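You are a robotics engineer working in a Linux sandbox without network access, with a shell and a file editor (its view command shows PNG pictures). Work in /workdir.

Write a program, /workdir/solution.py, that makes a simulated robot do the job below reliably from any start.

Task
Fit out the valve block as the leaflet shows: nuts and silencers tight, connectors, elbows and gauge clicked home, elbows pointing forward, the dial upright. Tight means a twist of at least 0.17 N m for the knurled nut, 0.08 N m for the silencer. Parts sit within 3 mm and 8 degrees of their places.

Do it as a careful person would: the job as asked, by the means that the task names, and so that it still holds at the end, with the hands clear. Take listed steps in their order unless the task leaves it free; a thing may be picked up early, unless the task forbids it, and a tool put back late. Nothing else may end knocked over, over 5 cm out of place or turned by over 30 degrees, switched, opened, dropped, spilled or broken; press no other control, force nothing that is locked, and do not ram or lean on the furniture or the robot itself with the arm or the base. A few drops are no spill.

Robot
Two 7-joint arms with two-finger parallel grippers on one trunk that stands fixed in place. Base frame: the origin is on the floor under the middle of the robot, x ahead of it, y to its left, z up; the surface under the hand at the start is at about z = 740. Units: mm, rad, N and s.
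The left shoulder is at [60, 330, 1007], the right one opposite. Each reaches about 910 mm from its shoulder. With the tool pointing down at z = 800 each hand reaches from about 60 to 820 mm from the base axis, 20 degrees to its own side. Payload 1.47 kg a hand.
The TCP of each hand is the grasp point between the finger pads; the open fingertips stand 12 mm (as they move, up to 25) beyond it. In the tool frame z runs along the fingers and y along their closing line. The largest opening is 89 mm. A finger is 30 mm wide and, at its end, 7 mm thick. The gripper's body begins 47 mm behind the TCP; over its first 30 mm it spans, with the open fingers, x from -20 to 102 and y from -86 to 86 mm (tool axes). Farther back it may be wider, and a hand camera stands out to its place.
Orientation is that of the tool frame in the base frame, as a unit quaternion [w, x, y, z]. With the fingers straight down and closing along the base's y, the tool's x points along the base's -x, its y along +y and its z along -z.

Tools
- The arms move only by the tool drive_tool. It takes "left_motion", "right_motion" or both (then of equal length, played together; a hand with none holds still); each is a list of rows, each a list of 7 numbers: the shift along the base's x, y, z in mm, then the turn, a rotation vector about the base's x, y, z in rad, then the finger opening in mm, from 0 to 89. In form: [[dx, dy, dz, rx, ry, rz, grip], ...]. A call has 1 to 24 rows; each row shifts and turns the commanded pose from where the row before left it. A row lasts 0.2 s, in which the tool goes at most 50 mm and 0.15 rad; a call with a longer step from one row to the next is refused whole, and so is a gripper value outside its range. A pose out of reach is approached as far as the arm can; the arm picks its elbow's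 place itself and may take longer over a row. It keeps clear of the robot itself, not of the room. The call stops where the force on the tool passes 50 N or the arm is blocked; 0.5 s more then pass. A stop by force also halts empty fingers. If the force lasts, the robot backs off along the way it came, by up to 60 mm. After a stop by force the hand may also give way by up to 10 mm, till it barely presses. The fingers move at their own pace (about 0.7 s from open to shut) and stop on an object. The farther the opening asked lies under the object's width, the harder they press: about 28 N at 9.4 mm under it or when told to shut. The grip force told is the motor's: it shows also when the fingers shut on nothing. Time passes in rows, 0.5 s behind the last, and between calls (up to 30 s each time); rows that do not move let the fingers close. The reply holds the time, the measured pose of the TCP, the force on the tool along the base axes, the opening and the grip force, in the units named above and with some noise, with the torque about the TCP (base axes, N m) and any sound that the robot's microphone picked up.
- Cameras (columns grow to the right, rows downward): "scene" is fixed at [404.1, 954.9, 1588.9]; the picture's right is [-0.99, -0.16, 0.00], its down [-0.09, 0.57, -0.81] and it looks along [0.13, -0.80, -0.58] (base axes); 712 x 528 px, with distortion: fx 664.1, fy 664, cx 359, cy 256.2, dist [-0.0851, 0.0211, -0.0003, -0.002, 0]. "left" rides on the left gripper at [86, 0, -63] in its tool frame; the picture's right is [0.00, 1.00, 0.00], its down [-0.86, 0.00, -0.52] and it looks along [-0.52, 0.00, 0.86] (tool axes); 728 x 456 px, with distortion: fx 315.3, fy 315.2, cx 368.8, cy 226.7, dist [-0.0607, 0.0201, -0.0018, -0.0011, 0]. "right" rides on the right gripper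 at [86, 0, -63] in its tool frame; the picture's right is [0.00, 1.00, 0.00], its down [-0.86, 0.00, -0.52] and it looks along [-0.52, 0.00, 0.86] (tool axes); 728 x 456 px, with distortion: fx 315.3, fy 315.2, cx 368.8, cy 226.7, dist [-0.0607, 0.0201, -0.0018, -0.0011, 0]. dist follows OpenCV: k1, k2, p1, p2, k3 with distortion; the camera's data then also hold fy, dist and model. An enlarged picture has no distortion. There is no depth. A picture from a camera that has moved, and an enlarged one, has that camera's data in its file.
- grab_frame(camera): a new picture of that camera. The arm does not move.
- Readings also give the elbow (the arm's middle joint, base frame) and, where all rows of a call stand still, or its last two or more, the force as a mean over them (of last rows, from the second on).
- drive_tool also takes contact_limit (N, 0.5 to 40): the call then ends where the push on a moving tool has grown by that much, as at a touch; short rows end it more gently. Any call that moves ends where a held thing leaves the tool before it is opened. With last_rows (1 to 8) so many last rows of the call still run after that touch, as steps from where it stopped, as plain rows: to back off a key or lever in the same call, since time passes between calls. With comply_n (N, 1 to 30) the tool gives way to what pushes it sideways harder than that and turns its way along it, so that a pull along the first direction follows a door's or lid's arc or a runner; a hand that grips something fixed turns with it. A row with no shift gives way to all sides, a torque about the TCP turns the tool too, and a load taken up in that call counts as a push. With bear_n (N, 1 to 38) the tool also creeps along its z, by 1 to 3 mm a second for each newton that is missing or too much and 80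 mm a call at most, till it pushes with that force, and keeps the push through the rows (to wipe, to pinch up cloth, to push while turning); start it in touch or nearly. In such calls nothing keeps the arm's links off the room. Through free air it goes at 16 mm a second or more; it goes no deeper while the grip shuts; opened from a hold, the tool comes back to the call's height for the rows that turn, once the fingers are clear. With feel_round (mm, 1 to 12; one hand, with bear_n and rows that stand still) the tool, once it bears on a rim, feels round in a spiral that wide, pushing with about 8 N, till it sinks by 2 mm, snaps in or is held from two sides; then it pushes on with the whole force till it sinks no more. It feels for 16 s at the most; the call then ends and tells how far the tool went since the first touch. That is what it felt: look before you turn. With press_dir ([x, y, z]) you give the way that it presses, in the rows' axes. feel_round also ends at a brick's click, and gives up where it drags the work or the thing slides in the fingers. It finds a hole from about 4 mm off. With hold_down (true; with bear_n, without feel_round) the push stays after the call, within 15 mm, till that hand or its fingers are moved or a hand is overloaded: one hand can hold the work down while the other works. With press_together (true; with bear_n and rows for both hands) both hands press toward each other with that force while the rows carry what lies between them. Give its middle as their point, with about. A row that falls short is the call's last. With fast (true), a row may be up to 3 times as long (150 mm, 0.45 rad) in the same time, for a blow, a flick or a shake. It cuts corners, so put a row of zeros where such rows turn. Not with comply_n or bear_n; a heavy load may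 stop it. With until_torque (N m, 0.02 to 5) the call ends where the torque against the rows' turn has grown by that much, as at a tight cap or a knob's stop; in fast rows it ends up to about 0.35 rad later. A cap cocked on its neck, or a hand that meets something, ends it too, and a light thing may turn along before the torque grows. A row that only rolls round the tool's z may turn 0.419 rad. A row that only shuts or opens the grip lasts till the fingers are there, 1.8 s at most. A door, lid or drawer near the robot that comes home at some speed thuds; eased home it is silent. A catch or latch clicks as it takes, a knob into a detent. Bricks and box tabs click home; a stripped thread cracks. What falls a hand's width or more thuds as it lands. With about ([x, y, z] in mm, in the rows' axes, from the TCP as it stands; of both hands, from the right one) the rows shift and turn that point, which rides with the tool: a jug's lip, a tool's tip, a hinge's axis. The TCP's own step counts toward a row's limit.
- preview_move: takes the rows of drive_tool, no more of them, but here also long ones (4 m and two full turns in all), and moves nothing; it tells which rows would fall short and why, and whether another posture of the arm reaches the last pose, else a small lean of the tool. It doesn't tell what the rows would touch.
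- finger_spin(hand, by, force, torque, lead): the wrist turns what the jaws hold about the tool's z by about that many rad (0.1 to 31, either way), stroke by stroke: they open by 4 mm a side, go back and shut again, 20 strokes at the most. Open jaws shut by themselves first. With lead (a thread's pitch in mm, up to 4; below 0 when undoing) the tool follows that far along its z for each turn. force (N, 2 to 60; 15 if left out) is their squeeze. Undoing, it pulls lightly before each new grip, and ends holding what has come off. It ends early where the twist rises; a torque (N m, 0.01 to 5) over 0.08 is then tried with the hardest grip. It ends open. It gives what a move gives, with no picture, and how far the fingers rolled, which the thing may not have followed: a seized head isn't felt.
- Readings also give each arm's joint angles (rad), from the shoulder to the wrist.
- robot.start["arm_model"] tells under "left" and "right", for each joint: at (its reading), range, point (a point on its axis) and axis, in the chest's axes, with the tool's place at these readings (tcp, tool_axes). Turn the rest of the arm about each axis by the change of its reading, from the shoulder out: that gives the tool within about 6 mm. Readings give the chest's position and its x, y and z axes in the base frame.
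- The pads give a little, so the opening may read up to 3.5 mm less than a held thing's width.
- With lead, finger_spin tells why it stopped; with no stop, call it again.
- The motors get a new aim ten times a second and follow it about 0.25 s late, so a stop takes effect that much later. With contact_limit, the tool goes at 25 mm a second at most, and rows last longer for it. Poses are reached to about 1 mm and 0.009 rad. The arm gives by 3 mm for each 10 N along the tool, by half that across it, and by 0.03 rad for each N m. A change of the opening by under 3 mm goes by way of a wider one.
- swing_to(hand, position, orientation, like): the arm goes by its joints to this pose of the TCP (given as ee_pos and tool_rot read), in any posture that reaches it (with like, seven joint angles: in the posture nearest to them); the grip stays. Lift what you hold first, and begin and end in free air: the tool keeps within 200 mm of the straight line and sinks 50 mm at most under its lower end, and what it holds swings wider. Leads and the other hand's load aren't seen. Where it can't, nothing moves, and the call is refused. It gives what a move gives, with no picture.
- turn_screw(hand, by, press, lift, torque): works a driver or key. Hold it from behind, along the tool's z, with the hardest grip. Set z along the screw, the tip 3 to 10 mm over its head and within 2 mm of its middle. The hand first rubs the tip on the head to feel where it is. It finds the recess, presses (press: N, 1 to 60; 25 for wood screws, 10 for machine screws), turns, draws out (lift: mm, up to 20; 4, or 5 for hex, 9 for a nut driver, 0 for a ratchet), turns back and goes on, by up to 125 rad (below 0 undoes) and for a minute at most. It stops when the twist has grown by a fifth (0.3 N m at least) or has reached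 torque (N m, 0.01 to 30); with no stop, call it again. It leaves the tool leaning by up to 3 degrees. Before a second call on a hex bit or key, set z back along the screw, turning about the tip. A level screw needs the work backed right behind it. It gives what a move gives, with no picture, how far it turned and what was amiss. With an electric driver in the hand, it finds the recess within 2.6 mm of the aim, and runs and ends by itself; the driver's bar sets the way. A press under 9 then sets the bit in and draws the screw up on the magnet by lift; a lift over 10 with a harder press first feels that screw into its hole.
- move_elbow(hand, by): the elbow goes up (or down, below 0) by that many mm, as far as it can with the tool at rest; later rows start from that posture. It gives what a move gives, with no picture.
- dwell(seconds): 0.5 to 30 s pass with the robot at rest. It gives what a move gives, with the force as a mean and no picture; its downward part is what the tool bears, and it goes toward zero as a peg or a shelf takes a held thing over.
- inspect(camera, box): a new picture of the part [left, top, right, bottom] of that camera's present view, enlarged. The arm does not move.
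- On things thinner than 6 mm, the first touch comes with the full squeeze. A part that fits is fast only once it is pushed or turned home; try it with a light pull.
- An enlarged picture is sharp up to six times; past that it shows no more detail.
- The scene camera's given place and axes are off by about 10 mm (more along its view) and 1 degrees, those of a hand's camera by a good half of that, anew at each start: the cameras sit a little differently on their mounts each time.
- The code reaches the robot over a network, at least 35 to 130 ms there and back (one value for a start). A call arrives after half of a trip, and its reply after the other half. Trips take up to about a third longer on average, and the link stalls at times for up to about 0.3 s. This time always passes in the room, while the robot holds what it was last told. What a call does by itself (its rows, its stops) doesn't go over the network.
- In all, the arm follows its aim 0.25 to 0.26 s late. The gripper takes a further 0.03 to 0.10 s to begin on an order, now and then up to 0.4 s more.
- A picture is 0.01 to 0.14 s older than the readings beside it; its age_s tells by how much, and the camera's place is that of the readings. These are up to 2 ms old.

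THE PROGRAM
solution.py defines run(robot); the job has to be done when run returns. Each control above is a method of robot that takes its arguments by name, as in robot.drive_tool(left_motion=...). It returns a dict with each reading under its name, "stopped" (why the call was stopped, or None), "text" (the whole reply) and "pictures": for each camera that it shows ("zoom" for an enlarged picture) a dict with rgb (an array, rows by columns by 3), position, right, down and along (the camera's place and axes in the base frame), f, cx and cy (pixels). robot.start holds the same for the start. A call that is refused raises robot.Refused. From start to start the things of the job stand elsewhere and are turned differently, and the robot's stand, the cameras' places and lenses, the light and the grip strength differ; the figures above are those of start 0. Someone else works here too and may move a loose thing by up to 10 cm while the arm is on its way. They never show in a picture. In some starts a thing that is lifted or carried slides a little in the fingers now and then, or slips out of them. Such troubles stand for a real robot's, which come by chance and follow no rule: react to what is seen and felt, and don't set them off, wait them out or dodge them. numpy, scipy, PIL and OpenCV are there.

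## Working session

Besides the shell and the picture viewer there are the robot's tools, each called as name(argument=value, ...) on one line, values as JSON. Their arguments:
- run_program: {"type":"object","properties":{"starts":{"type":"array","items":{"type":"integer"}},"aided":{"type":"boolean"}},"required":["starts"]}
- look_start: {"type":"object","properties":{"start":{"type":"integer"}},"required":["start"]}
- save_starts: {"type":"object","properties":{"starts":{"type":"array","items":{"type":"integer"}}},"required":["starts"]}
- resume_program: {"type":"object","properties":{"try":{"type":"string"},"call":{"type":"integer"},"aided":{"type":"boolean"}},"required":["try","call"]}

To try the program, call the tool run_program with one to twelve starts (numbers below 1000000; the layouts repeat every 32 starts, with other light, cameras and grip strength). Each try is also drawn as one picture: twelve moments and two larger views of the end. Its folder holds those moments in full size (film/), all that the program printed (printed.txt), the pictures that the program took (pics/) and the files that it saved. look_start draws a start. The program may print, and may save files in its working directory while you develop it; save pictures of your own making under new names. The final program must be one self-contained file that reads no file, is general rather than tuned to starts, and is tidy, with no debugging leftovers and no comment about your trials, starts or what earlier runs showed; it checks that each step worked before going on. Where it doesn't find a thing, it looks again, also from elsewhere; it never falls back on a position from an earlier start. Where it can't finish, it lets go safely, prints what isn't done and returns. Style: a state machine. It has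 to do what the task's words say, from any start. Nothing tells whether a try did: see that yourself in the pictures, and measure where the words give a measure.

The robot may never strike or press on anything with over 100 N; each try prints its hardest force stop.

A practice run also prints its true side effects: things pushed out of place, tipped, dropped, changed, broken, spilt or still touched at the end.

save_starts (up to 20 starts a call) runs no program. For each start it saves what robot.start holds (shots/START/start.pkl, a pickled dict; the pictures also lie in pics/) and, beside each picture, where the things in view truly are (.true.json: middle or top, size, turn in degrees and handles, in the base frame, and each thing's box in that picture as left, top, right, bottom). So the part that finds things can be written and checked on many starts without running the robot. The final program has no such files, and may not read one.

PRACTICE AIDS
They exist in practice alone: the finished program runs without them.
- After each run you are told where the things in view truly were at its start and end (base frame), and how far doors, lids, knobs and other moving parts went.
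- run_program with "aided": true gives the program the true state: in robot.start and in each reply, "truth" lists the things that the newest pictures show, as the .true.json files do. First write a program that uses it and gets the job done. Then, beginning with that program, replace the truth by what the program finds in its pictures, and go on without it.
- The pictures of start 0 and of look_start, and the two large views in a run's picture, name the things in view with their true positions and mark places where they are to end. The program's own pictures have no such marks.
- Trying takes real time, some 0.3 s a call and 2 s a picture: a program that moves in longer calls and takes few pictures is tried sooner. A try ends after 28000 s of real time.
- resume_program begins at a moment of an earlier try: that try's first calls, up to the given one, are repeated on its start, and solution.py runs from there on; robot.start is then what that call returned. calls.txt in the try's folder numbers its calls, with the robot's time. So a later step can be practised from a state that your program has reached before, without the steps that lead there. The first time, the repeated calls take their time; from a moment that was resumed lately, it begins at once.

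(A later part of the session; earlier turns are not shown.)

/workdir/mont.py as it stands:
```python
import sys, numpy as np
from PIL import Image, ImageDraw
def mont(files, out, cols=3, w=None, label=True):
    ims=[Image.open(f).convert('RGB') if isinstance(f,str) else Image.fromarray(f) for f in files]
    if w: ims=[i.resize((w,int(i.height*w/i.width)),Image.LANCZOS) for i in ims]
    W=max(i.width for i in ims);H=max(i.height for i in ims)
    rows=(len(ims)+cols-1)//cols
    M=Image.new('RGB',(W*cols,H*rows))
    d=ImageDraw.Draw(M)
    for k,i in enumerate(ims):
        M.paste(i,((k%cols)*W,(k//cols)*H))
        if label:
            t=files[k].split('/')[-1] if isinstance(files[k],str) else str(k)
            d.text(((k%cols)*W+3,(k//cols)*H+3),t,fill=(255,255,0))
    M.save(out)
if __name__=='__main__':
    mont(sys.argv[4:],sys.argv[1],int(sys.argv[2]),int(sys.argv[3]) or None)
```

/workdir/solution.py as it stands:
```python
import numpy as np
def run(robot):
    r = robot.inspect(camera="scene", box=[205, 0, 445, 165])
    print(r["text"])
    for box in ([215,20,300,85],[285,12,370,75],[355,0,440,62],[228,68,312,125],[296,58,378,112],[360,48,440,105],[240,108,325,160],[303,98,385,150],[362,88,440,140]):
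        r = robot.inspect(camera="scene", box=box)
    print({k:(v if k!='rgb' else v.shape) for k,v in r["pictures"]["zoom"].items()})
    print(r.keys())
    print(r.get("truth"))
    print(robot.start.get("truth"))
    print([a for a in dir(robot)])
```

View /workdir/tmp/scene0.png

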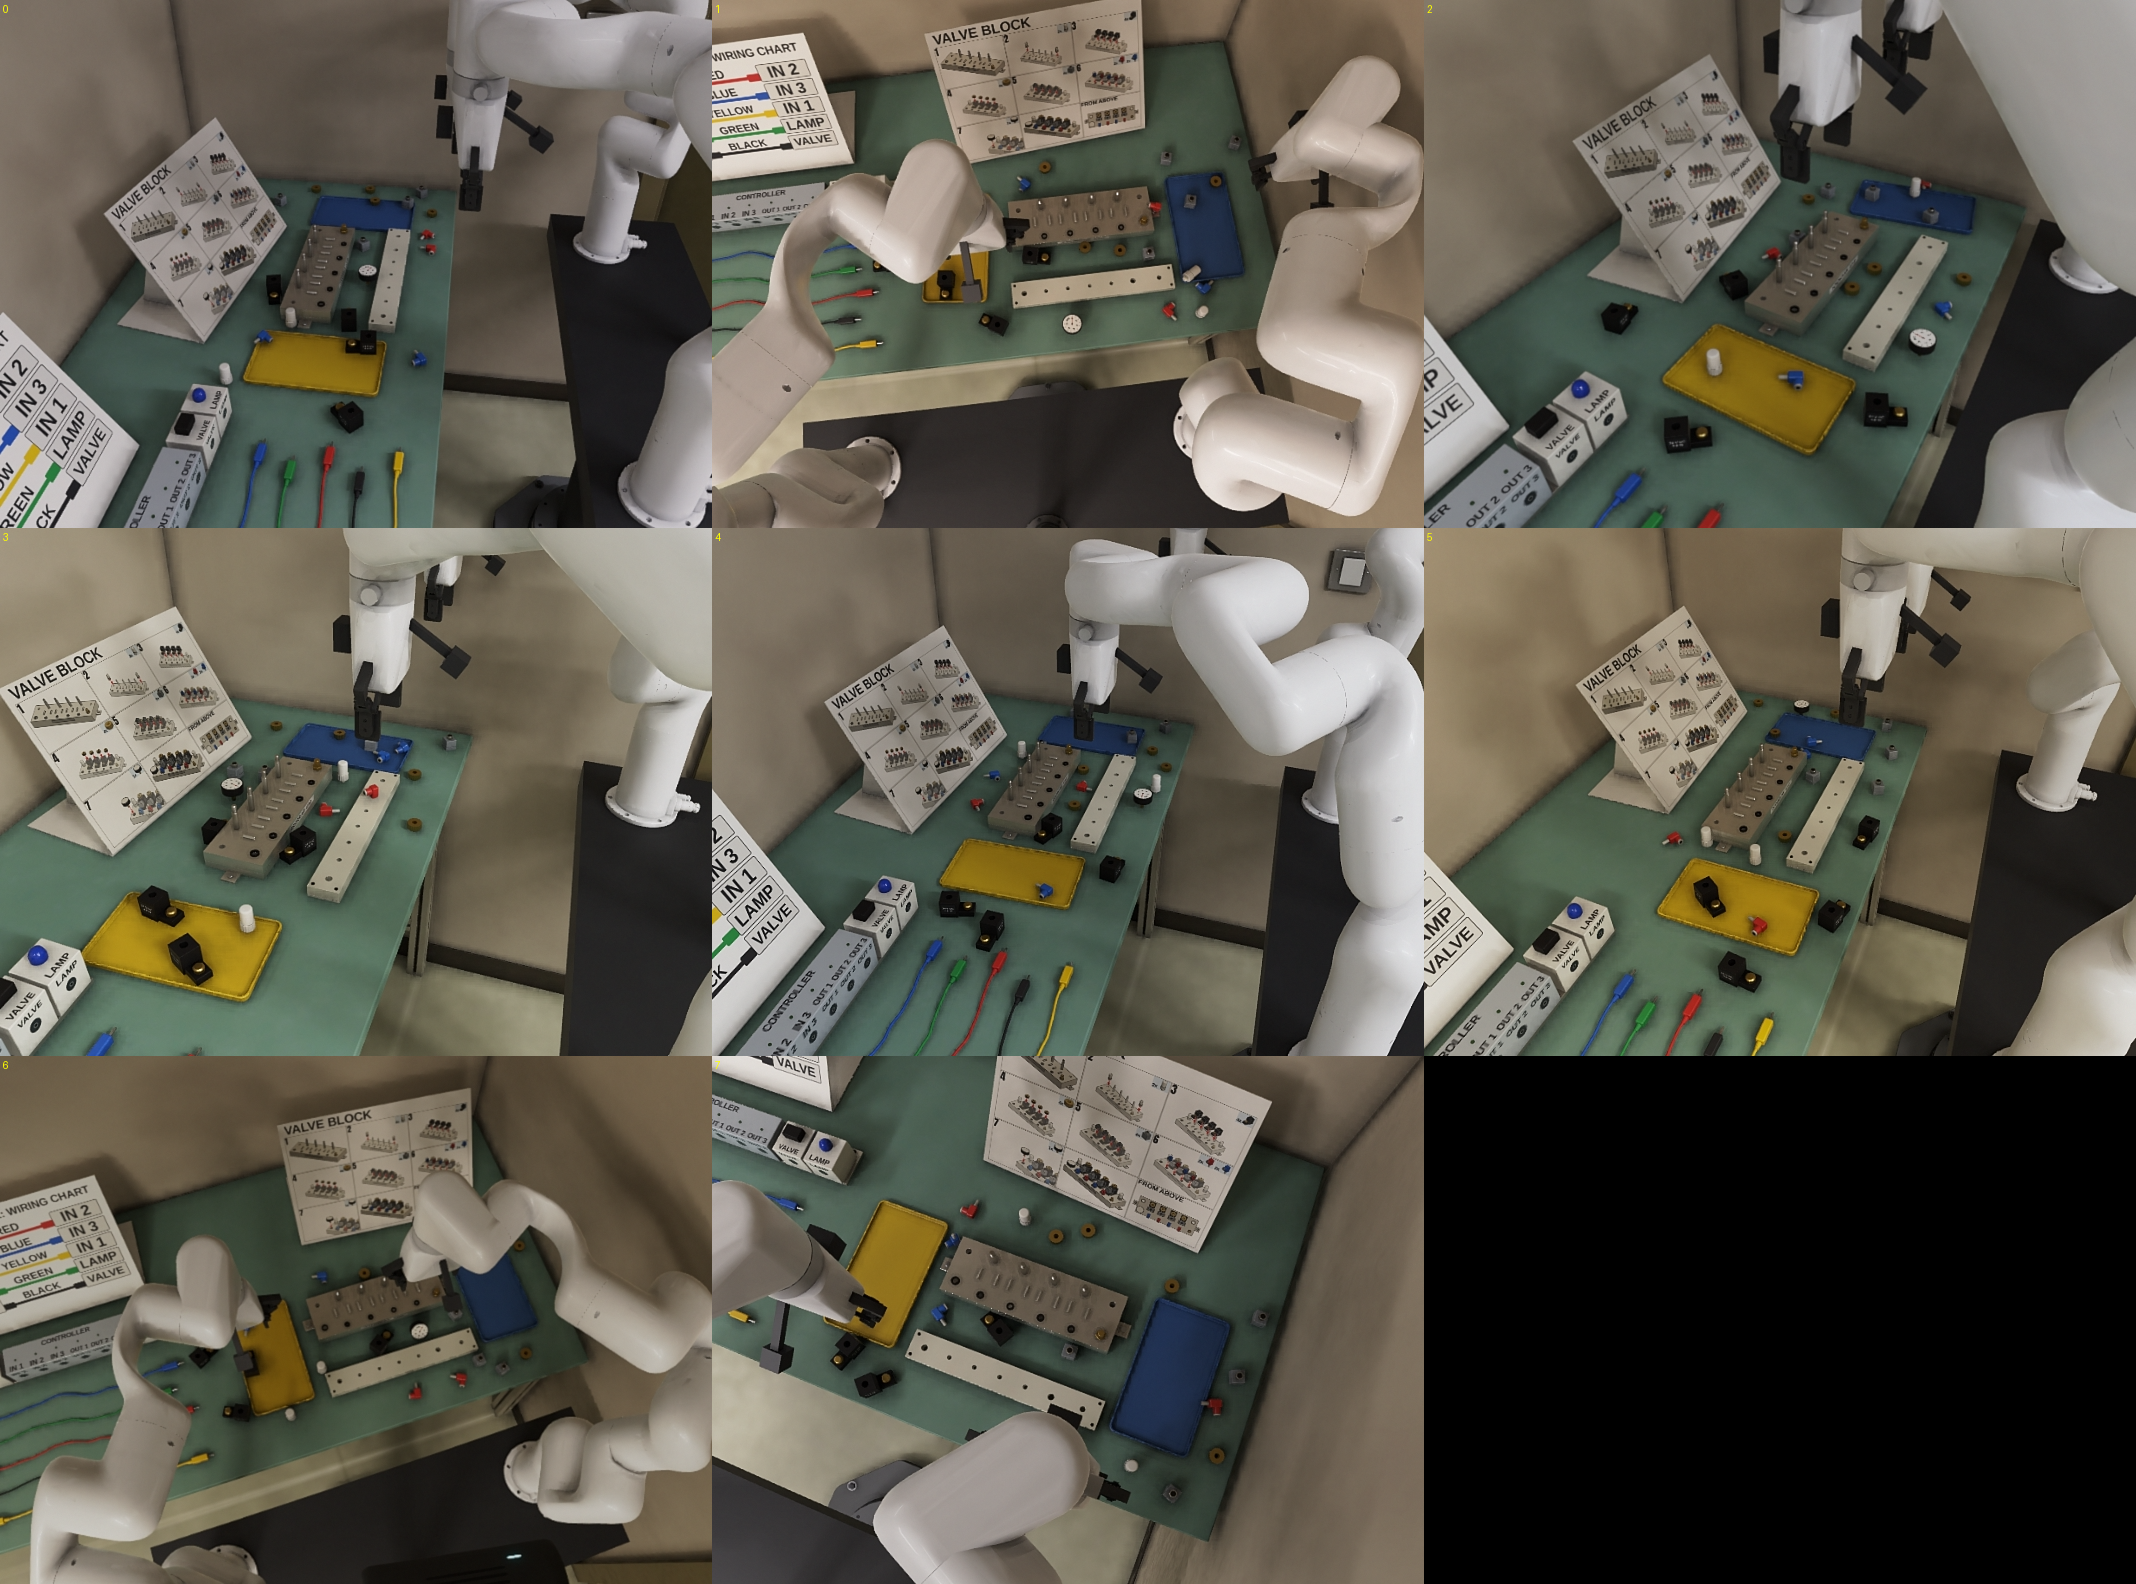

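View /workdir/tmp/right0.png

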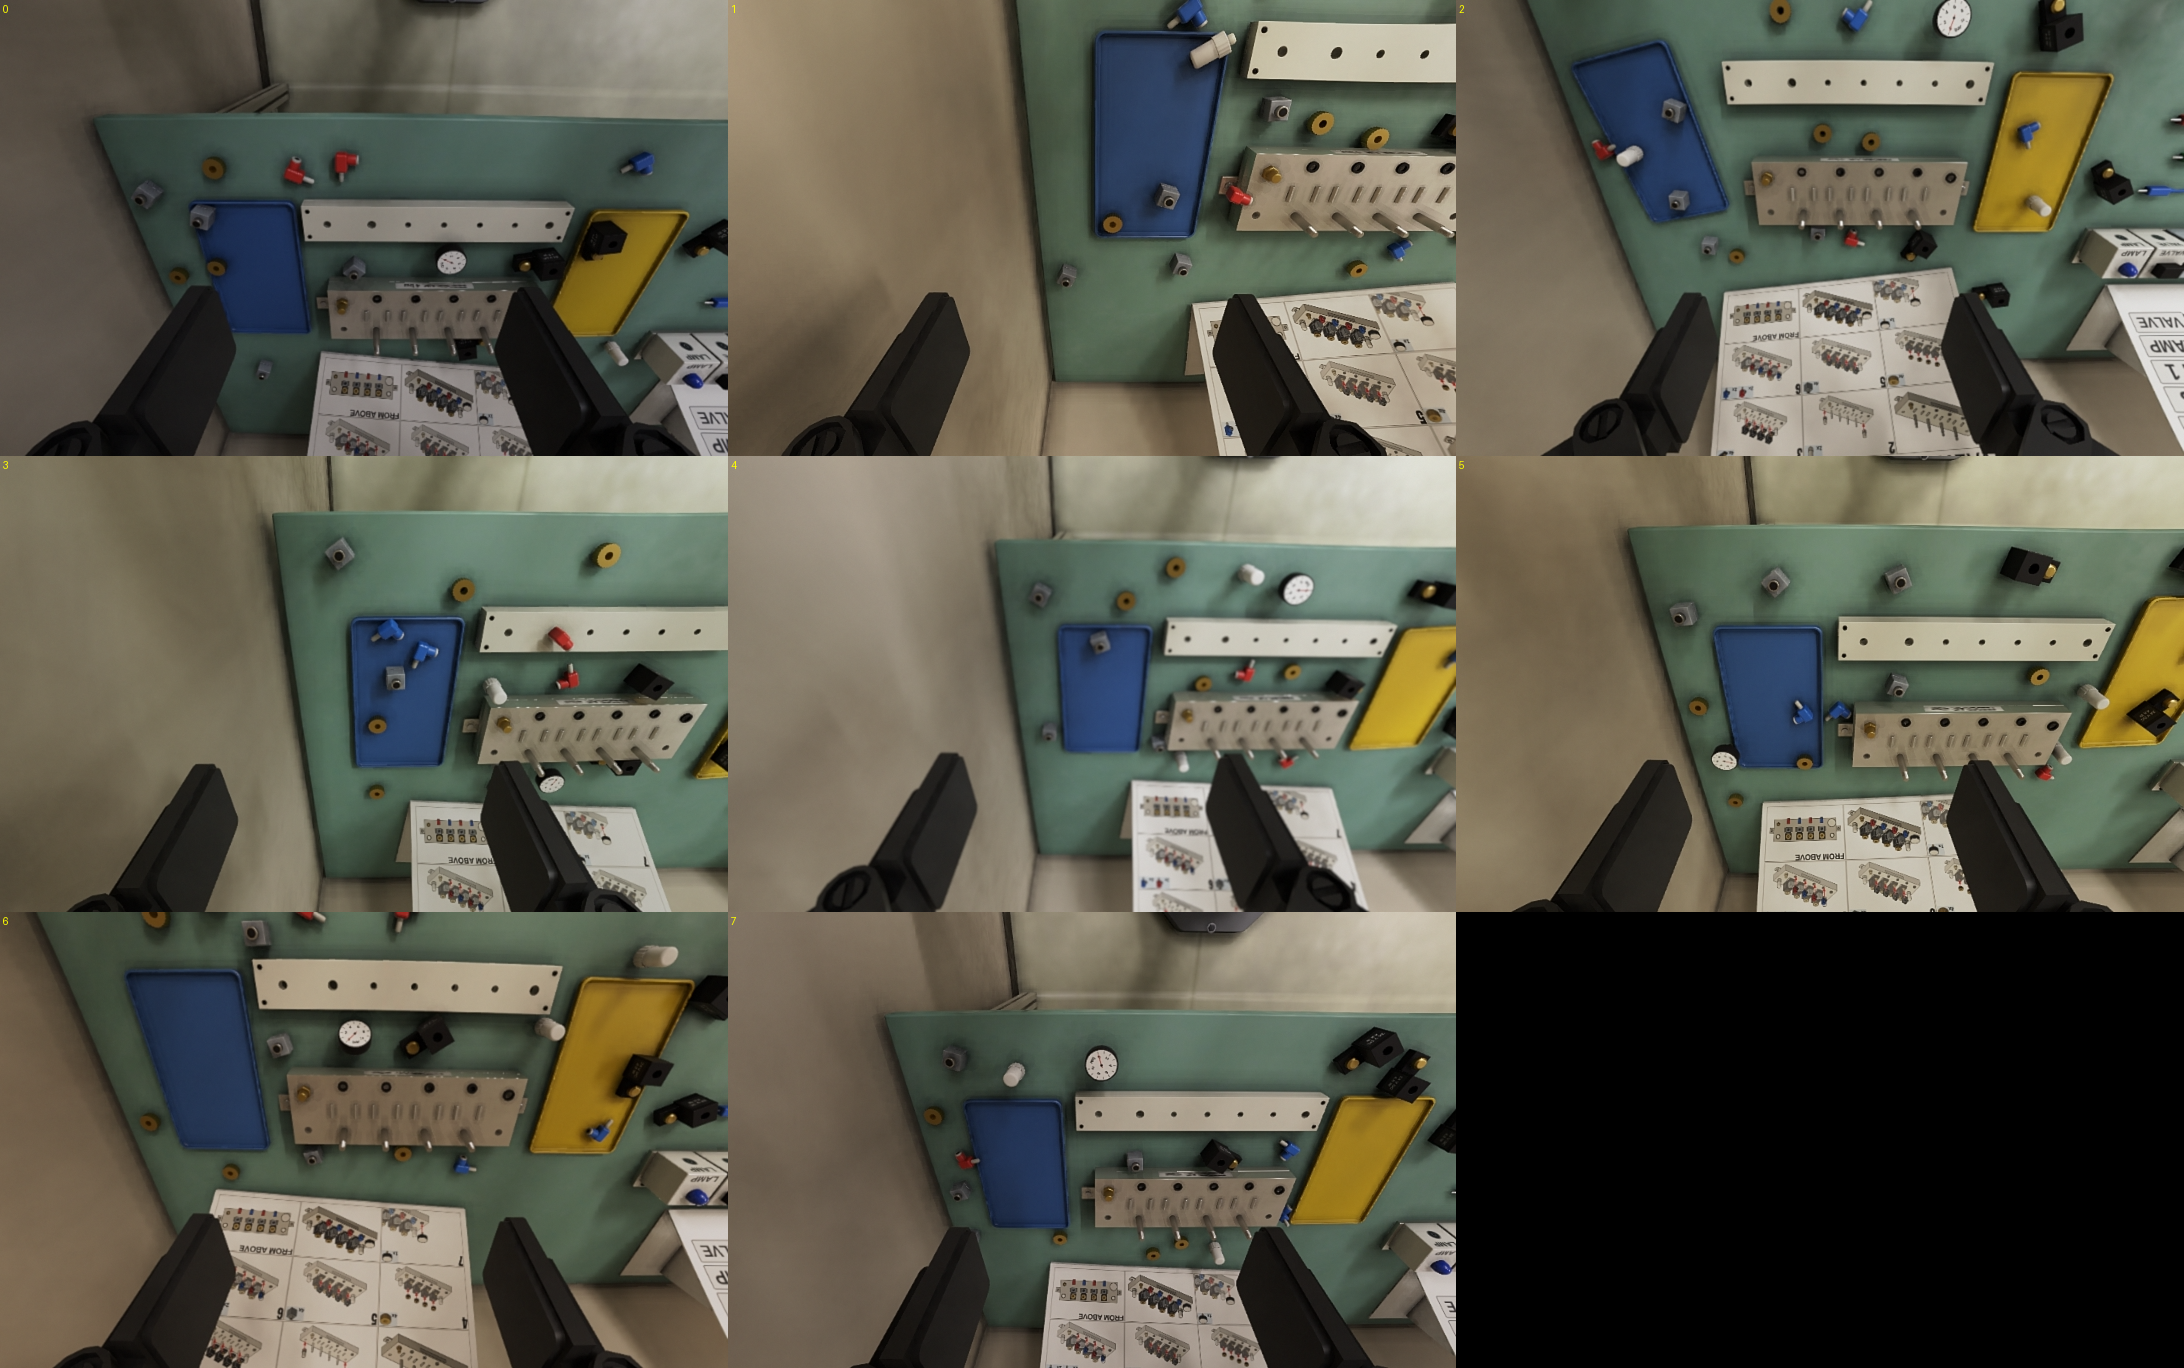

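View /workdir/tmp/scene1.png

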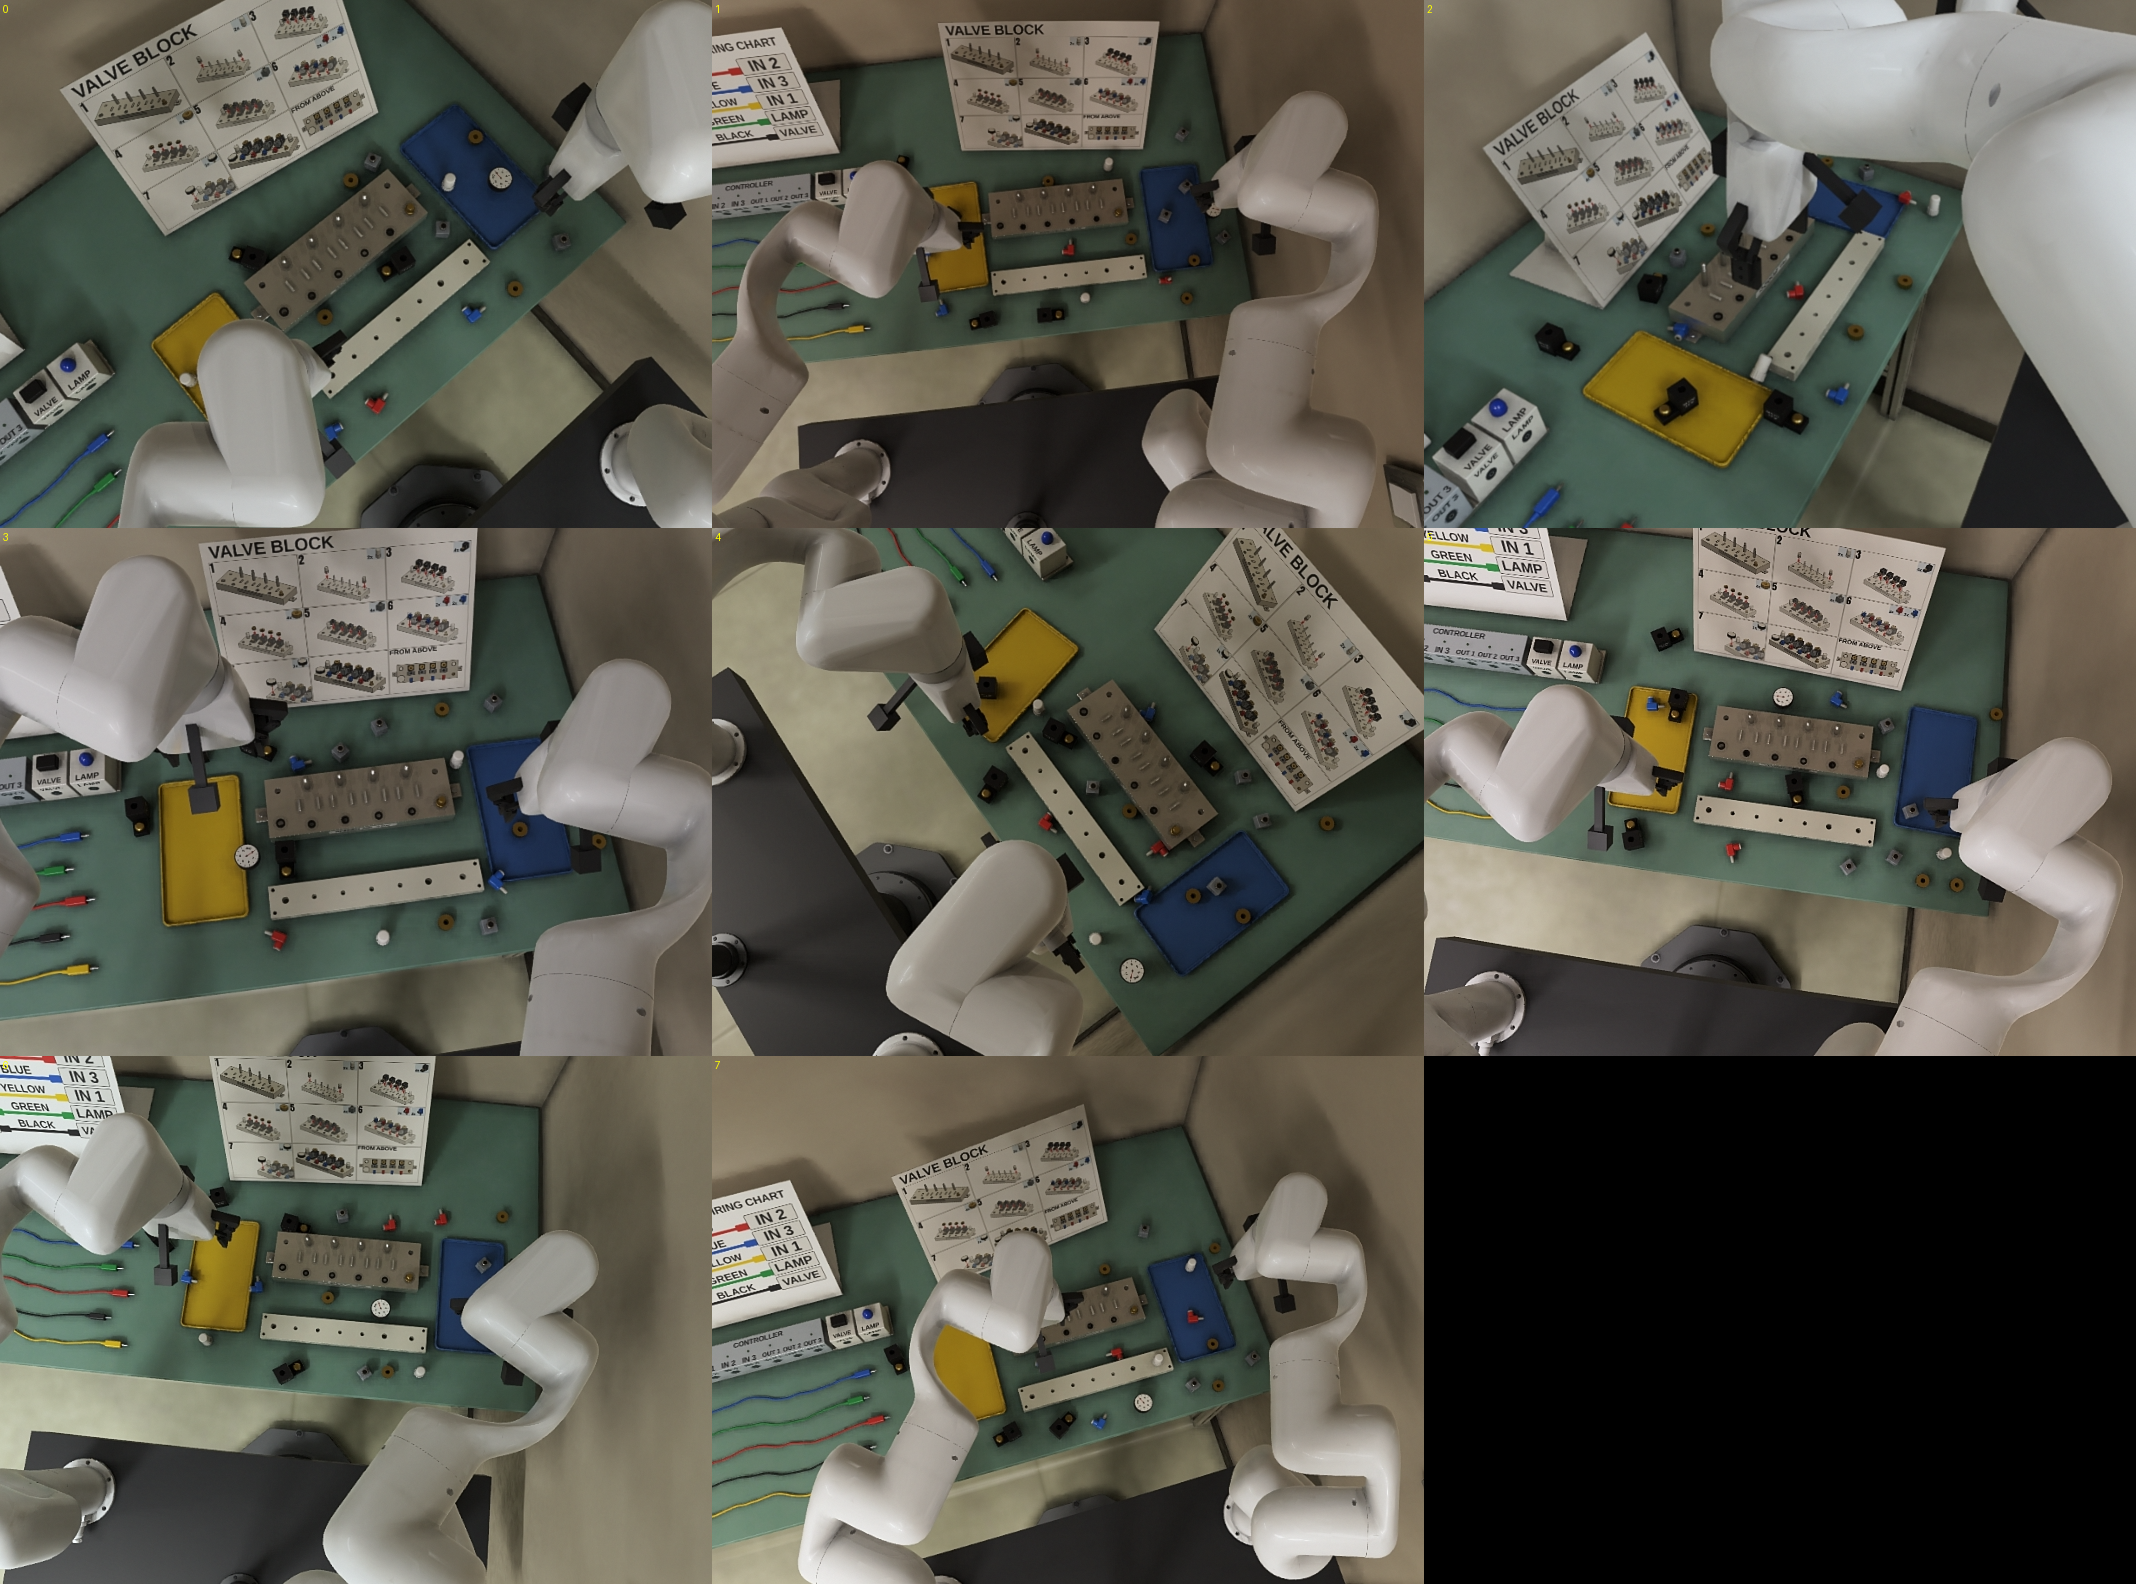

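```bash
cd /workdir; cat > tmp/a.py <<'EOF'
import json
for s in range(16):
    d=json.load(open(f'shots/{s}/pics/000_scene.true.json'))
    th=d['things']
    print(s,len(th), set(t['name'] for t in th)-{'solenoid coil','knurled nut','coil connector','blue elbow','red elbow'})
    for t in th:
        if 'elbow' in t['name']:
            if t['tilt']!=90 or t['foot_top_z'][0]>744: print('   ',t['name'],t['centre'],t['yaw'],t['tilt'],t['foot_top_z'])
        elif t['tilt']!=0 or t['foot_top_z'][0] not in (740,744): print('   ',t['name'],t['centre'],t['yaw'],t['tilt'],t['foot_top_z'])
    for n in ['coil','nut','connector','elbow']:
        c=[t['centre'] for t in th if t['name'].endswith(n)]
        print('      ',n,'x',min(a[0] for a in c),max(a[0] for a in c),'y',min(a[1] for a in c),max(a[1] for a in c),end=';')
    print()
EOF
python3 tmp/a.py
```

```text
0 16 set()
    blue elbow [734.0, 88.0, 754.0] 0.0 97 [742.0, 767.0]
       coil x 550.0 751.0 y -59.0 242.0;       nut x 451.0 754.0 y -508.0 -415.0;       connector x 484.0 829.0 y -505.0 -253.0;       elbow x 447.0 734.0 y -313.0 88.0;
1 16 set()
    red elbow [522.0, -297.0, 765.0] 161.0 6 [746.0, 784.0]
       coil x 317.0 469.0 y -39.0 280.0;       nut x 440.0 650.0 y -446.0 -77.0;       connector x 426.0 660.0 y -509.0 -272.0;       elbow x 298.0 619.0 y -380.0 -22.0;
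2 16 set()
    red elbow [402.0, -456.0, 750.0] 76.0 101 [738.0, 763.0]
       coil x 250.0 681.0 y 15.0 294.0;       nut x 242.0 595.0 y -290.0 -74.0;       connector x 353.0 571.0 y -363.0 -151.0;       elbow x 243.0 560.0 y -456.0 150.0;
3 16 set()
    blue elbow [525.0, -377.0, 752.0] -168.0 79 [737.0, 766.0]
    red elbow [524.0, -175.0, 764.0] 139.0 0 [747.0, 782.0]
       coil x 596.0 735.0 y -16.0 247.0;       nut x 435.0 802.0 y -387.0 -139.0;       connector x 434.0 797.0 y -427.0 -189.0;       elbow x 524.0 587.0 y -377.0 -137.0;
4 16 set()
       coil x 450.0 675.0 y -54.0 230.0;       nut x 424.0 600.0 y -424.0 -156.0;       connector x 461.0 721.0 y -543.0 -352.0;       elbow x 555.0 784.0 y -232.0 108.0;
5 16 set()
       coil x 378.0 577.0 y -50.0 307.0;       nut x 523.0 777.0 y -460.0 7.0;       connector x 398.0 537.0 y -448.0 -186.0;       elbow x 490.0 714.0 y -318.0 217.0;
6 16 set()
       coil x 375.0 522.0 y -122.0 258.0;       nut x 303.0 638.0 y -503.0 -136.0;       connector x 287.0 600.0 y -350.0 -269.0;       elbow x 295.0 620.0 y -249.0 149.0;
7 16 set()
    blue elbow [660.0, -21.0, 757.0] 51.0 180 [740.0, 775.0]
    red elbow [548.0, -530.0, 751.0] 110.0 104 [740.0, 762.0]
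       coil x 388.0 546.0 y -150.0 186.0;       nut x 477.0 763.0 y -563.0 -186.0;       connector x 396.0 719.0 y -561.0 -281.0;       elbow x 534.0 731.0 y -530.0 -21.0;
8 16 set()
    red elbow [578.0, 8.0, 752.0] -150.0 94 [743.0, 761.0]
       coil x 492.0 705.0 y -245.0 194.0;       nut x 386.0 700.0 y -498.0 -105.0;       connector x 394.0 701.0 y -554.0 -334.0;       elbow x 396.0 578.0 y -294.0 8.0;
9 16 set()
    blue elbow [501.0, 150.0, 753.0] 92.0 92 [742.0, 764.0]
    red elbow [384.0, -355.0, 757.0] -2.0 180 [740.0, 775.0]
       coil x 338.0 712.0 y -98.0 209.0;       nut x 340.0 639.0 y -425.0 -125.0;       connector x 465.0 720.0 y -501.0 -376.0;       elbow x 381.0 501.0 y -355.0 150.0;
10 16 set()
    blue elbow [644.0, 81.0, 748.0] -169.0 75 [737.0, 759.0]
    red elbow [449.0, -399.0, 757.0] 163.0 90 [750.0, 764.0]
       coil x 424.0 778.0 y 19.0 194.0;       nut x 378.0 734.0 y -440.0 -51.0;       connector x 557.0 743.0 y -442.0 -54.0;       elbow x 380.0 644.0 y -399.0 81.0;
11 16 set()
    blue elbow [403.0, -294.0, 757.0] -7.0 90 [750.0, 764.0]
       coil x 484.0 703.0 y 39.0 272.0;       nut x 354.0 719.0 y -468.0 -197.0;       connector x 339.0 720.0 y -347.0 -70.0;       elbow x 364.0 655.0 y -453.0 70.0;
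12 16 set()
    blue elbow [540.0, -323.0, 747.0] -90.0 59 [726.0, 768.0]
       coil x 437.0 771.0 y -204.0 138.0;       nut x 603.0 871.0 y -450.0 -196.0;       connector x 577.0 802.0 y -385.0 -126.0;       elbow x 482.0 743.0 y -323.0 -68.0;
13 16 set()
       coil x 407.0 804.0 y -159.0 134.0;       nut x 395.0 736.0 y -531.0 -249.0;       connector x 402.0 681.0 y -379.0 -275.0;       elbow x 399.0 722.0 y -223.0 133.0;
14 16 set()
    blue elbow [508.0, 181.0, 757.0] 116.0 90 [750.0, 764.0]
       coil x 334.0 687.0 y -47.0 260.0;       nut x 350.0 705.0 y -464.0 -108.0;       connector x 343.0 674.0 y -502.0 -120.0;       elbow x 507.0 693.0 y -328.0 181.0;
15 16 set()
       coil x 346.0 639.0 y -3.0 309.0;       nut x 334.0 662.0 y -454.0 -190.0;       connector x 351.0 730.0 y -468.0 -295.0;       elbow x 335.0 498.0 y -353.0 4.0;
```

```bash
cd /workdir; mkdir -p src; cat > src/x0.py <<'EOF'
import numpy as np, time, pickle, math
from scipy.spatial.transform import Rotation as Rot
def q2R(q): return Rot.from_quat([q[1],q[2],q[3],q[0]]).as_matrix()
def R2q(R):
    x,y,z,w=Rot.from_matrix(R).as_quat(); return [w,x,y,z]
def rz(a): return Rot.from_euler('z',a).as_matrix()
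def ry(a): return Rot.from_euler('y',a).as_matrix()
def rx(a): return Rot.from_euler('x',a).as_matrix()
DOWN=np.diag([-1.,1,-1])
CAMP=np.array([86.,0,-63]); 
class B:
    def __init__(s,robot):
        s.r=robot; s.last=robot.start; s.grip={'left':89,'right':89}; s.log=[]
    def pos(s,h): return np.array(s.last[h+'_ee_pos'])
    def R(s,h): return q2R(s.last[h+'_tool_rot'])
    def take(s,r):
        if 'left_ee_pos' in r or 'right_ee_pos' in r: s.last={**s.last,**r}
        return r
    def move(s,h,p=None,R=None,grip=None,step=45,still=0,**kw):
        if grip is not None: s.grip[h]=grip
        p=s.pos(h) if p is None else np.array(p,float); R=s.R(h) if R is None else R
        d=p-s.pos(h); w=Rot.from_matrix(R@s.R(h).T).as_rotvec()
        n=max(1,int(math.ceil(np.linalg.norm(d)/step)),int(math.ceil(np.linalg.norm(w)/0.14)))
        rows=[list(d/n)+list(w/n)+[s.grip[h]]]*n+[[0]*6+[s.grip[h]]]*still
        while rows:
            t=time.time()
            r=s.take(s.r.drive_tool(**{h+'_motion':[[float(v) for v in x] for x in rows[:24]]},**kw)); rows=rows[24:]
            print('move',h,np.round(p,1),'->',s.pos(h),'rerr',np.round(Rot.from_matrix(R@s.R(h).T).as_rotvec(),3),'stop',r['stopped'],'t',r['t'],'real %.1f'%(time.time()-t),list(r.get('pictures',{})))
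            if r['stopped']: break
        return r
    def zoom(s,h,box):
        t=time.time()
        r=s.r.inspect(camera=h,box=[float(b) for b in box]); print('zoom real %.1f'%(time.time()-t)); return r['pictures']['zoom']
    def grab(s,h):
        t=time.time()
        r=s.take(s.r.grab_frame(camera=h)); print('grab real %.1f'%(time.time()-t)); return r['pictures'][h]
    def view(s,h,target,dist,yaw=0,pitch=0.):
        """camera looks at target; pitch 0 = straight down, 0.543 = tool straight down"""
        R=rz(yaw)@ry(0.543-pitch)@DOWN
        along=R@np.array([-0.517,0,0.856])
        p=np.array(target)-along*dist-R@CAMP
        return s.move(h,p,R,still=1)
EOF
cat src/x0.py > solution.py; cat >> solution.py <<'EOF'
def run(robot):
    b=B(robot)
    h='right'
    r=b.move('left',[380,300,1100])
    print(r['text']); print(r.keys())
    b.view(h,[670,-150,765],230,0,0.0)
    b.grab(h)
    b.zoom(h,[130,90,610,390])
    for x in (150,300,450): b.zoom(h,[x,150,x+200,320])
    b.view(h,[670,-150,765],230,0,0.543)
    b.grab(h)
    b.zoom(h,[130,90,610,390])
    for x in (150,300,450): b.zoom(h,[x,130,x+200,300])
    for tg in ([456,-313,747],[451,-415,746],[484,-505,754],[586,0,757],[590,-110,757],[530,-150,757]):
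        b.view(h,tg,190,0,0.0)
        b.zoom(h,[368-80,227-50,368+80,227+50])
        b.view(h,tg,220,0,0.8)
        b.zoom(h,[368-80,227-50,368+80,227+50])
EOF
```

```text
(no output)
```

run_program(starts=[0])

```text
start 0: the program ran to its end; ended at 29 s after 37 calls; force stops 0; side effects: none; picture: runs/004_start0/film.png
truly, at the start (base frame, mm): solenoid coil middle [550.0, 242.0, 757.0], turned 46.0 degrees; solenoid coil middle [751.0, -59.0, 757.0], turned -166.0 degrees; solenoid coil middle [550.0, 76.0, 761.0], turned 97.0 degrees; solenoid coil middle [586.0, 0.0, 757.0], turned 10.0 degrees; knurled nut middle [594.0, -444.0, 750.0], turned -141.0 degrees; coil connector middle [596.0, -253.0, 754.0], turned 47.0 degrees; blue elbow middle [447.0, 88.0, 747.0], turned -148.0 degrees; knurled nut middle [451.0, -415.0, 746.0], turned 151.0 degrees; coil connector middle [513.0, -442.0, 758.0], turned -109.0 degrees; red elbow middle [456.0, -313.0, 747.0], turned -25.0 degrees; knurled nut middle [754.0, -494.0, 746.0], turned -137.0 degrees; coil connector middle [829.0, -420.0, 754.0], turned 65.0 degrees; blue elbow middle [734.0, 88.0, 754.0], turned 0.0 degrees; knurled nut middle [615.0, -508.0, 746.0], turned -115.0 degrees; coil connector middle [484.0, -505.0, 754.0], turned -135.0 degrees; red elbow middle [451.0, -259.0, 747.0], turned -93.0 degrees
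truly, at the end (base frame, mm): solenoid coil middle [550.0, 242.0, 757.0], turned 46.0 degrees; solenoid coil middle [751.0, -59.0, 757.0], turned -166.0 degrees; solenoid coil middle [550.0, 76.0, 761.0], turned 97.0 degrees; solenoid coil middle [586.0, 0.0, 757.0], turned 10.0 degrees; knurled nut middle [594.0, -444.0, 750.0], turned -141.0 degrees; coil connector middle [596.0, -253.0, 754.0], turned 47.0 degrees; blue elbow middle [447.0, 88.0, 747.0], turned -148.0 degrees; knurled nut middle [451.0, -415.0, 746.0], turned 151.0 degrees; coil connector middle [513.0, -442.0, 758.0], turned -109.0 degrees; red elbow middle [456.0, -313.0, 747.0], turned -25.0 degrees; knurled nut middle [754.0, -494.0, 746.0], turned -137.0 degrees; coil connector middle [829.0, -420.0, 754.0], turned 65.0 degrees; blue elbow middle [734.0, 88.0, 754.0], turned 0.0 degrees; knurled nut middle [615.0, -508.0, 746.0], turned -115.0 degrees; red elbow middle [451.0, -259.0, 747.0], turned -93.0 degrees; silencer middle [772.0, 192.0, 761.0], turned -20.0 degrees
 'pictures'])
move right [ 711.  -150.   896.6] -> [ 636.1 -170.8  927.6] rerr [-0.001  0.128  0.004] stop None t 4.7 real 2.6 []
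grab real 1.5
zoom real 1.1
zoom real 0.9
zoom real 1.0
zoom real 1.0
move right [ 637.1 -150.   898.9] -> [ 636.  -149.6  899.7] rerr [ 0.    -0.002 -0.002] stop None t 6.6 real 1.7 []
grab real 1.4
zoom real 1.1
zoom real 0.9
zoom real 0.9
zoom real 1.0
move right [ 497.  -313.   838.6] -> [ 499.4 -310.5  840.5] rerr [-0.001  0.    -0.004] stop None t 8.9 real 1.3 []
zoom real 1.4
move right [ 397.3 -313.   861.2] -> [ 499.5 -311.3  841.3] rerr [ 0.013 -0.794 -0.005] stop stopped in row 1 (right hand): the arm was blocked (forearm on something outside); the commanded pose is now the measured one t 10.6 real 1.1 []
zoom real 1.6
move right [ 492.  -415.   837.6] -> [ 498.1 -312.3  841. ] rerr [ 0.004  0.005 -0.032] stop stopped in row 2 (right hand): the arm was blocked (forearm on something outside); the commanded pose is now the measured one t 11.6 real 0.7 []
zoom real 1.2
move right [ 392.3 -415.   860.2] -> [ 497.6 -311.   840.4] rerr [ 0.018 -0.793 -0.031] stop stopped in row 2 (right hand): the arm was blocked; the commanded pose is now the measured one t 12.4 real 0.8 []
zoom real 1.2
move right [ 525.  -505.   845.6] -> [ 499.2 -314.6  841.9] rerr [-0.005  0.008 -0.063] stop stopped in row 2 (right hand): the arm was blocked (forearm on something outside); the commanded pose is now the measured one t 14.3 real 1.2 []
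zoom real 1.3
move right [ 425.3 -505.   868.2] -> [ 492.  -336.5  846.7] rerr [ 0.016 -0.692 -0.064] stop stopped in row 3 (right hand): the arm was blocked; the commanded pose is now the measured one t 15.3 real 0.8 []
zoom real 1.3
move right [627.    0.  848.6] -> [597.1 -70.4 848.5] rerr [ 0.004  0.023 -0.009] stop None t 17.9 real 1.9 []
zoom real 1.7
move right [527.3   0.  871.2] -> [ 5.265e+02 -1.000e-01  8.723e+02] rerr [ 0.002  0.002 -0.004] stop None t 20.1 real 1.9 []
zoom real 1.4
move right [ 631.  -110.   848.6] -> [620.2 -97.7 852.3] rerr [-0.007  0.085  0.006] stop None t 22.1 real 2.0 []
zoom real 1.2
move right [ 531.3 -110.   871.2] -> [ 531.  -112.1  872.2] rerr [ 0.006 -0.002  0.001] stop None t 24.3 real 1.5 []
zoom real 1.6
move right [ 571.  -150.   848.6] -> [ 573.1 -150.4  846.9] rerr [-0.004  0.003  0.001] stop None t 26.4 real 1.3 []
zoom real 1.2
move right [ 471.3 -150.   871.2] -> [ 470.  -149.3  868.4] rerr [ 0.006 -0.004  0.001] stop None t 28.6 real 1.6 []
zoom real 1.2
```

View /workdir/runs/004_start0/film.png

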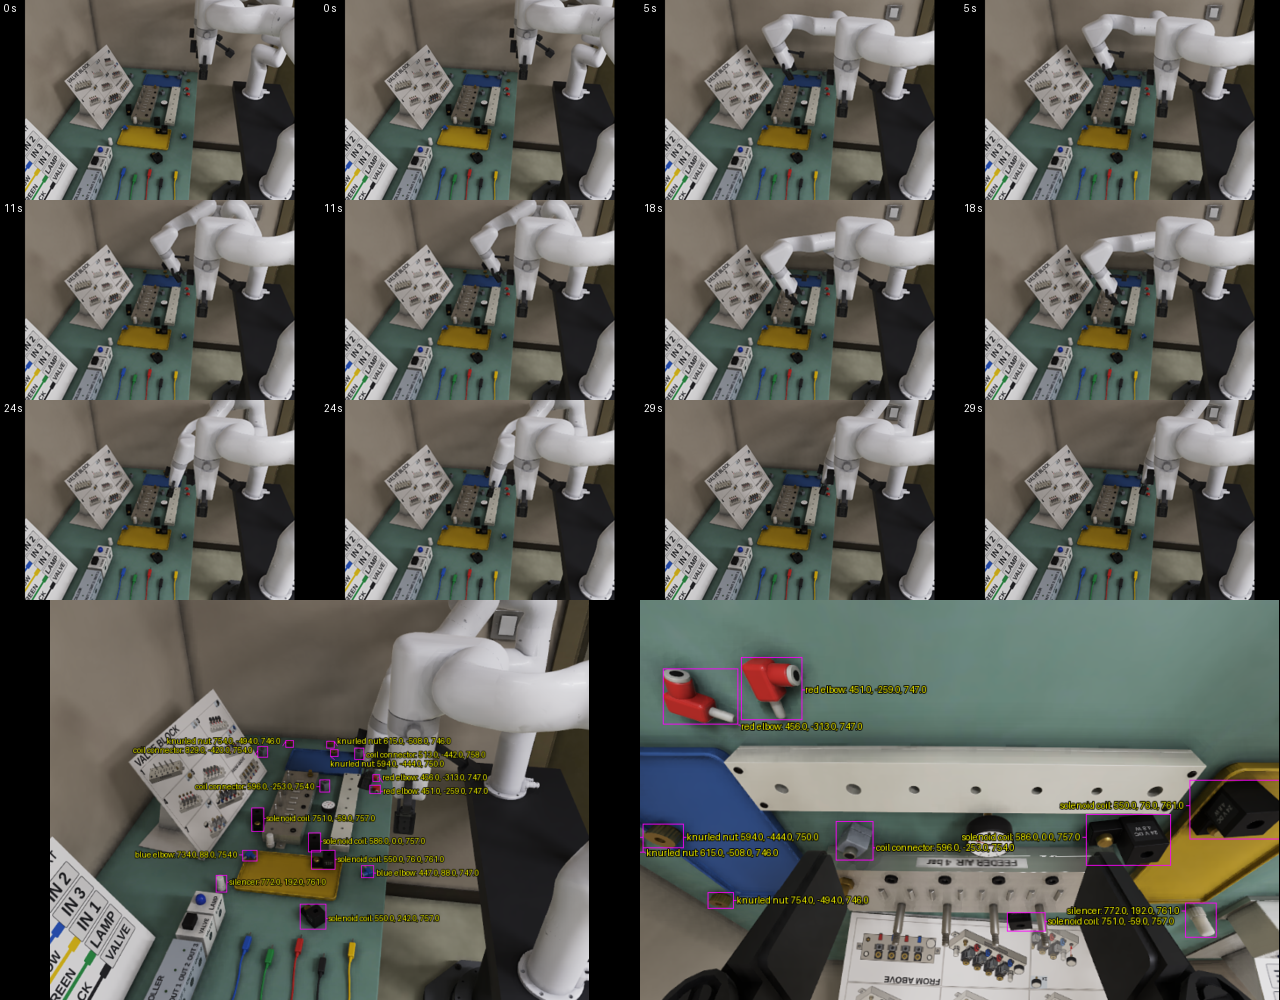

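```bash
cd /workdir; head -c 2000 runs/004_start0/printed.txt; ls runs/004_start0/pics | grep png; cd runs/004_start0/pics; python3 /workdir/mont.py /workdir/tmp/m.png 3 0 $(ls *.png | sed -n 4,13p)
```

```text
move left [ 380.  300. 1100.] -> [ 379.7  302.1 1100.1] rerr [0. 0. 0.] stop None t 2.4 real 1.6 []
t: 2.4
left_ee_pos: [379.7, 302.1, 1100.1]
left_tool_rot: [0.0, 0.0, 1.0, 0.0]
left_contact_force: [0.1, -0.5, -0.3]
left_ft_torque: [-0.03, -0.05, 0.06]
left_width: 88.7
left_finger_force: 0.2
left_joint angles: [0.695, -0.593, -0.422, 2.138, -0.23, 1.555, -2.8]
left_elbow: [-20.9, 425.3, 1276.6]
right_ee_pos: [398.4, -235.5, 1036.1]
right_tool_rot: [0.0, 0.0, 1.0, 0.0]
right_contact_force: [-0.4, 0.2, -0.1]
right_ft_torque: [0.01, -0.01, -0.01]
right_width: 89.0
right_finger_force: 0.0
right_joint angles: [0.934, -0.517, -0.529, 2.253, -0.258, 1.353, -2.62]
right_elbow: [20.3, -430.2, 1283.6]
left joints allow a turn about the tool's z of: [1.396, -6.283]
chest position: [-0.1, 0.1, 1006.9]
chest axes: [[1.0, 0.0, 0.0], [0.0, 1.0, 0.0], [0.0, 0.0, 1.0]]
dict_keys(['stopped', 'text', 't', 'left_ee_pos', 'left_tool_rot', 'left_contact_force', 'left_ft_torque', 'left_width', 'left_finger_force', 'left_joint angles', 'left_elbow', 'right_ee_pos', 'right_tool_rot', 'right_contact_force', 'right_ft_torque', 'right_width', 'right_finger_force', 'right_joint angles', 'right_elbow', "left joints allow a turn about the tool's z of", 'chest position', 'chest axes', 'pictures'])
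move right [ 711.  -150.   896.6] -> [ 636.1 -170.8  927.6] rerr [-0.001  0.128  0.004] stop None t 4.7 real 2.6 []
grab real 1.5
zoom real 1.1
zoom real 0.9
zoom real 1.0
zoom real 1.0
move right [ 637.1 -150.   898.9] -> [ 636.  -149.6  899.7] rerr [ 0.    -0.002 -0.002] stop None t 6.6 real 1.7 []
grab real 1.4
zoom real 1.1
zoom real 0.9
zoom real 0.9
zoom real 1.0
move right [ 497.  -313.   838.6] -> [ 499.4 -310.5  840.5] rerr [-0.001  0.    -0.004] stop None t 8.9 real 1.3 []
zoom real 1.4
move right [ 397.3 -313.   861.2] -> [ 499.5 -311.3  841.3] rerr [ 0.013 -0.794 -0.005] stop stopped in row 1 (right hand): the arm was blocked (forearm on something outside); the commanded pose is now the meas000_left.png
000_right.png
000_scene.png
003_right.png
004_zoom.png
005_zoom.png
006_zoom.png
007_zoom.png
010_right.png
011_zoom.png
012_zoom.png
013_zoom.png
014_zoom.png
016_zoom.png
019_zoom.png
021_zoom.png
023_zoom.png
025_zoom.png
027_zoom.png
030_zoom.png
032_zoom.png
034_zoom.png
037_zoom.png
039_zoom.png
041_zoom.png
```

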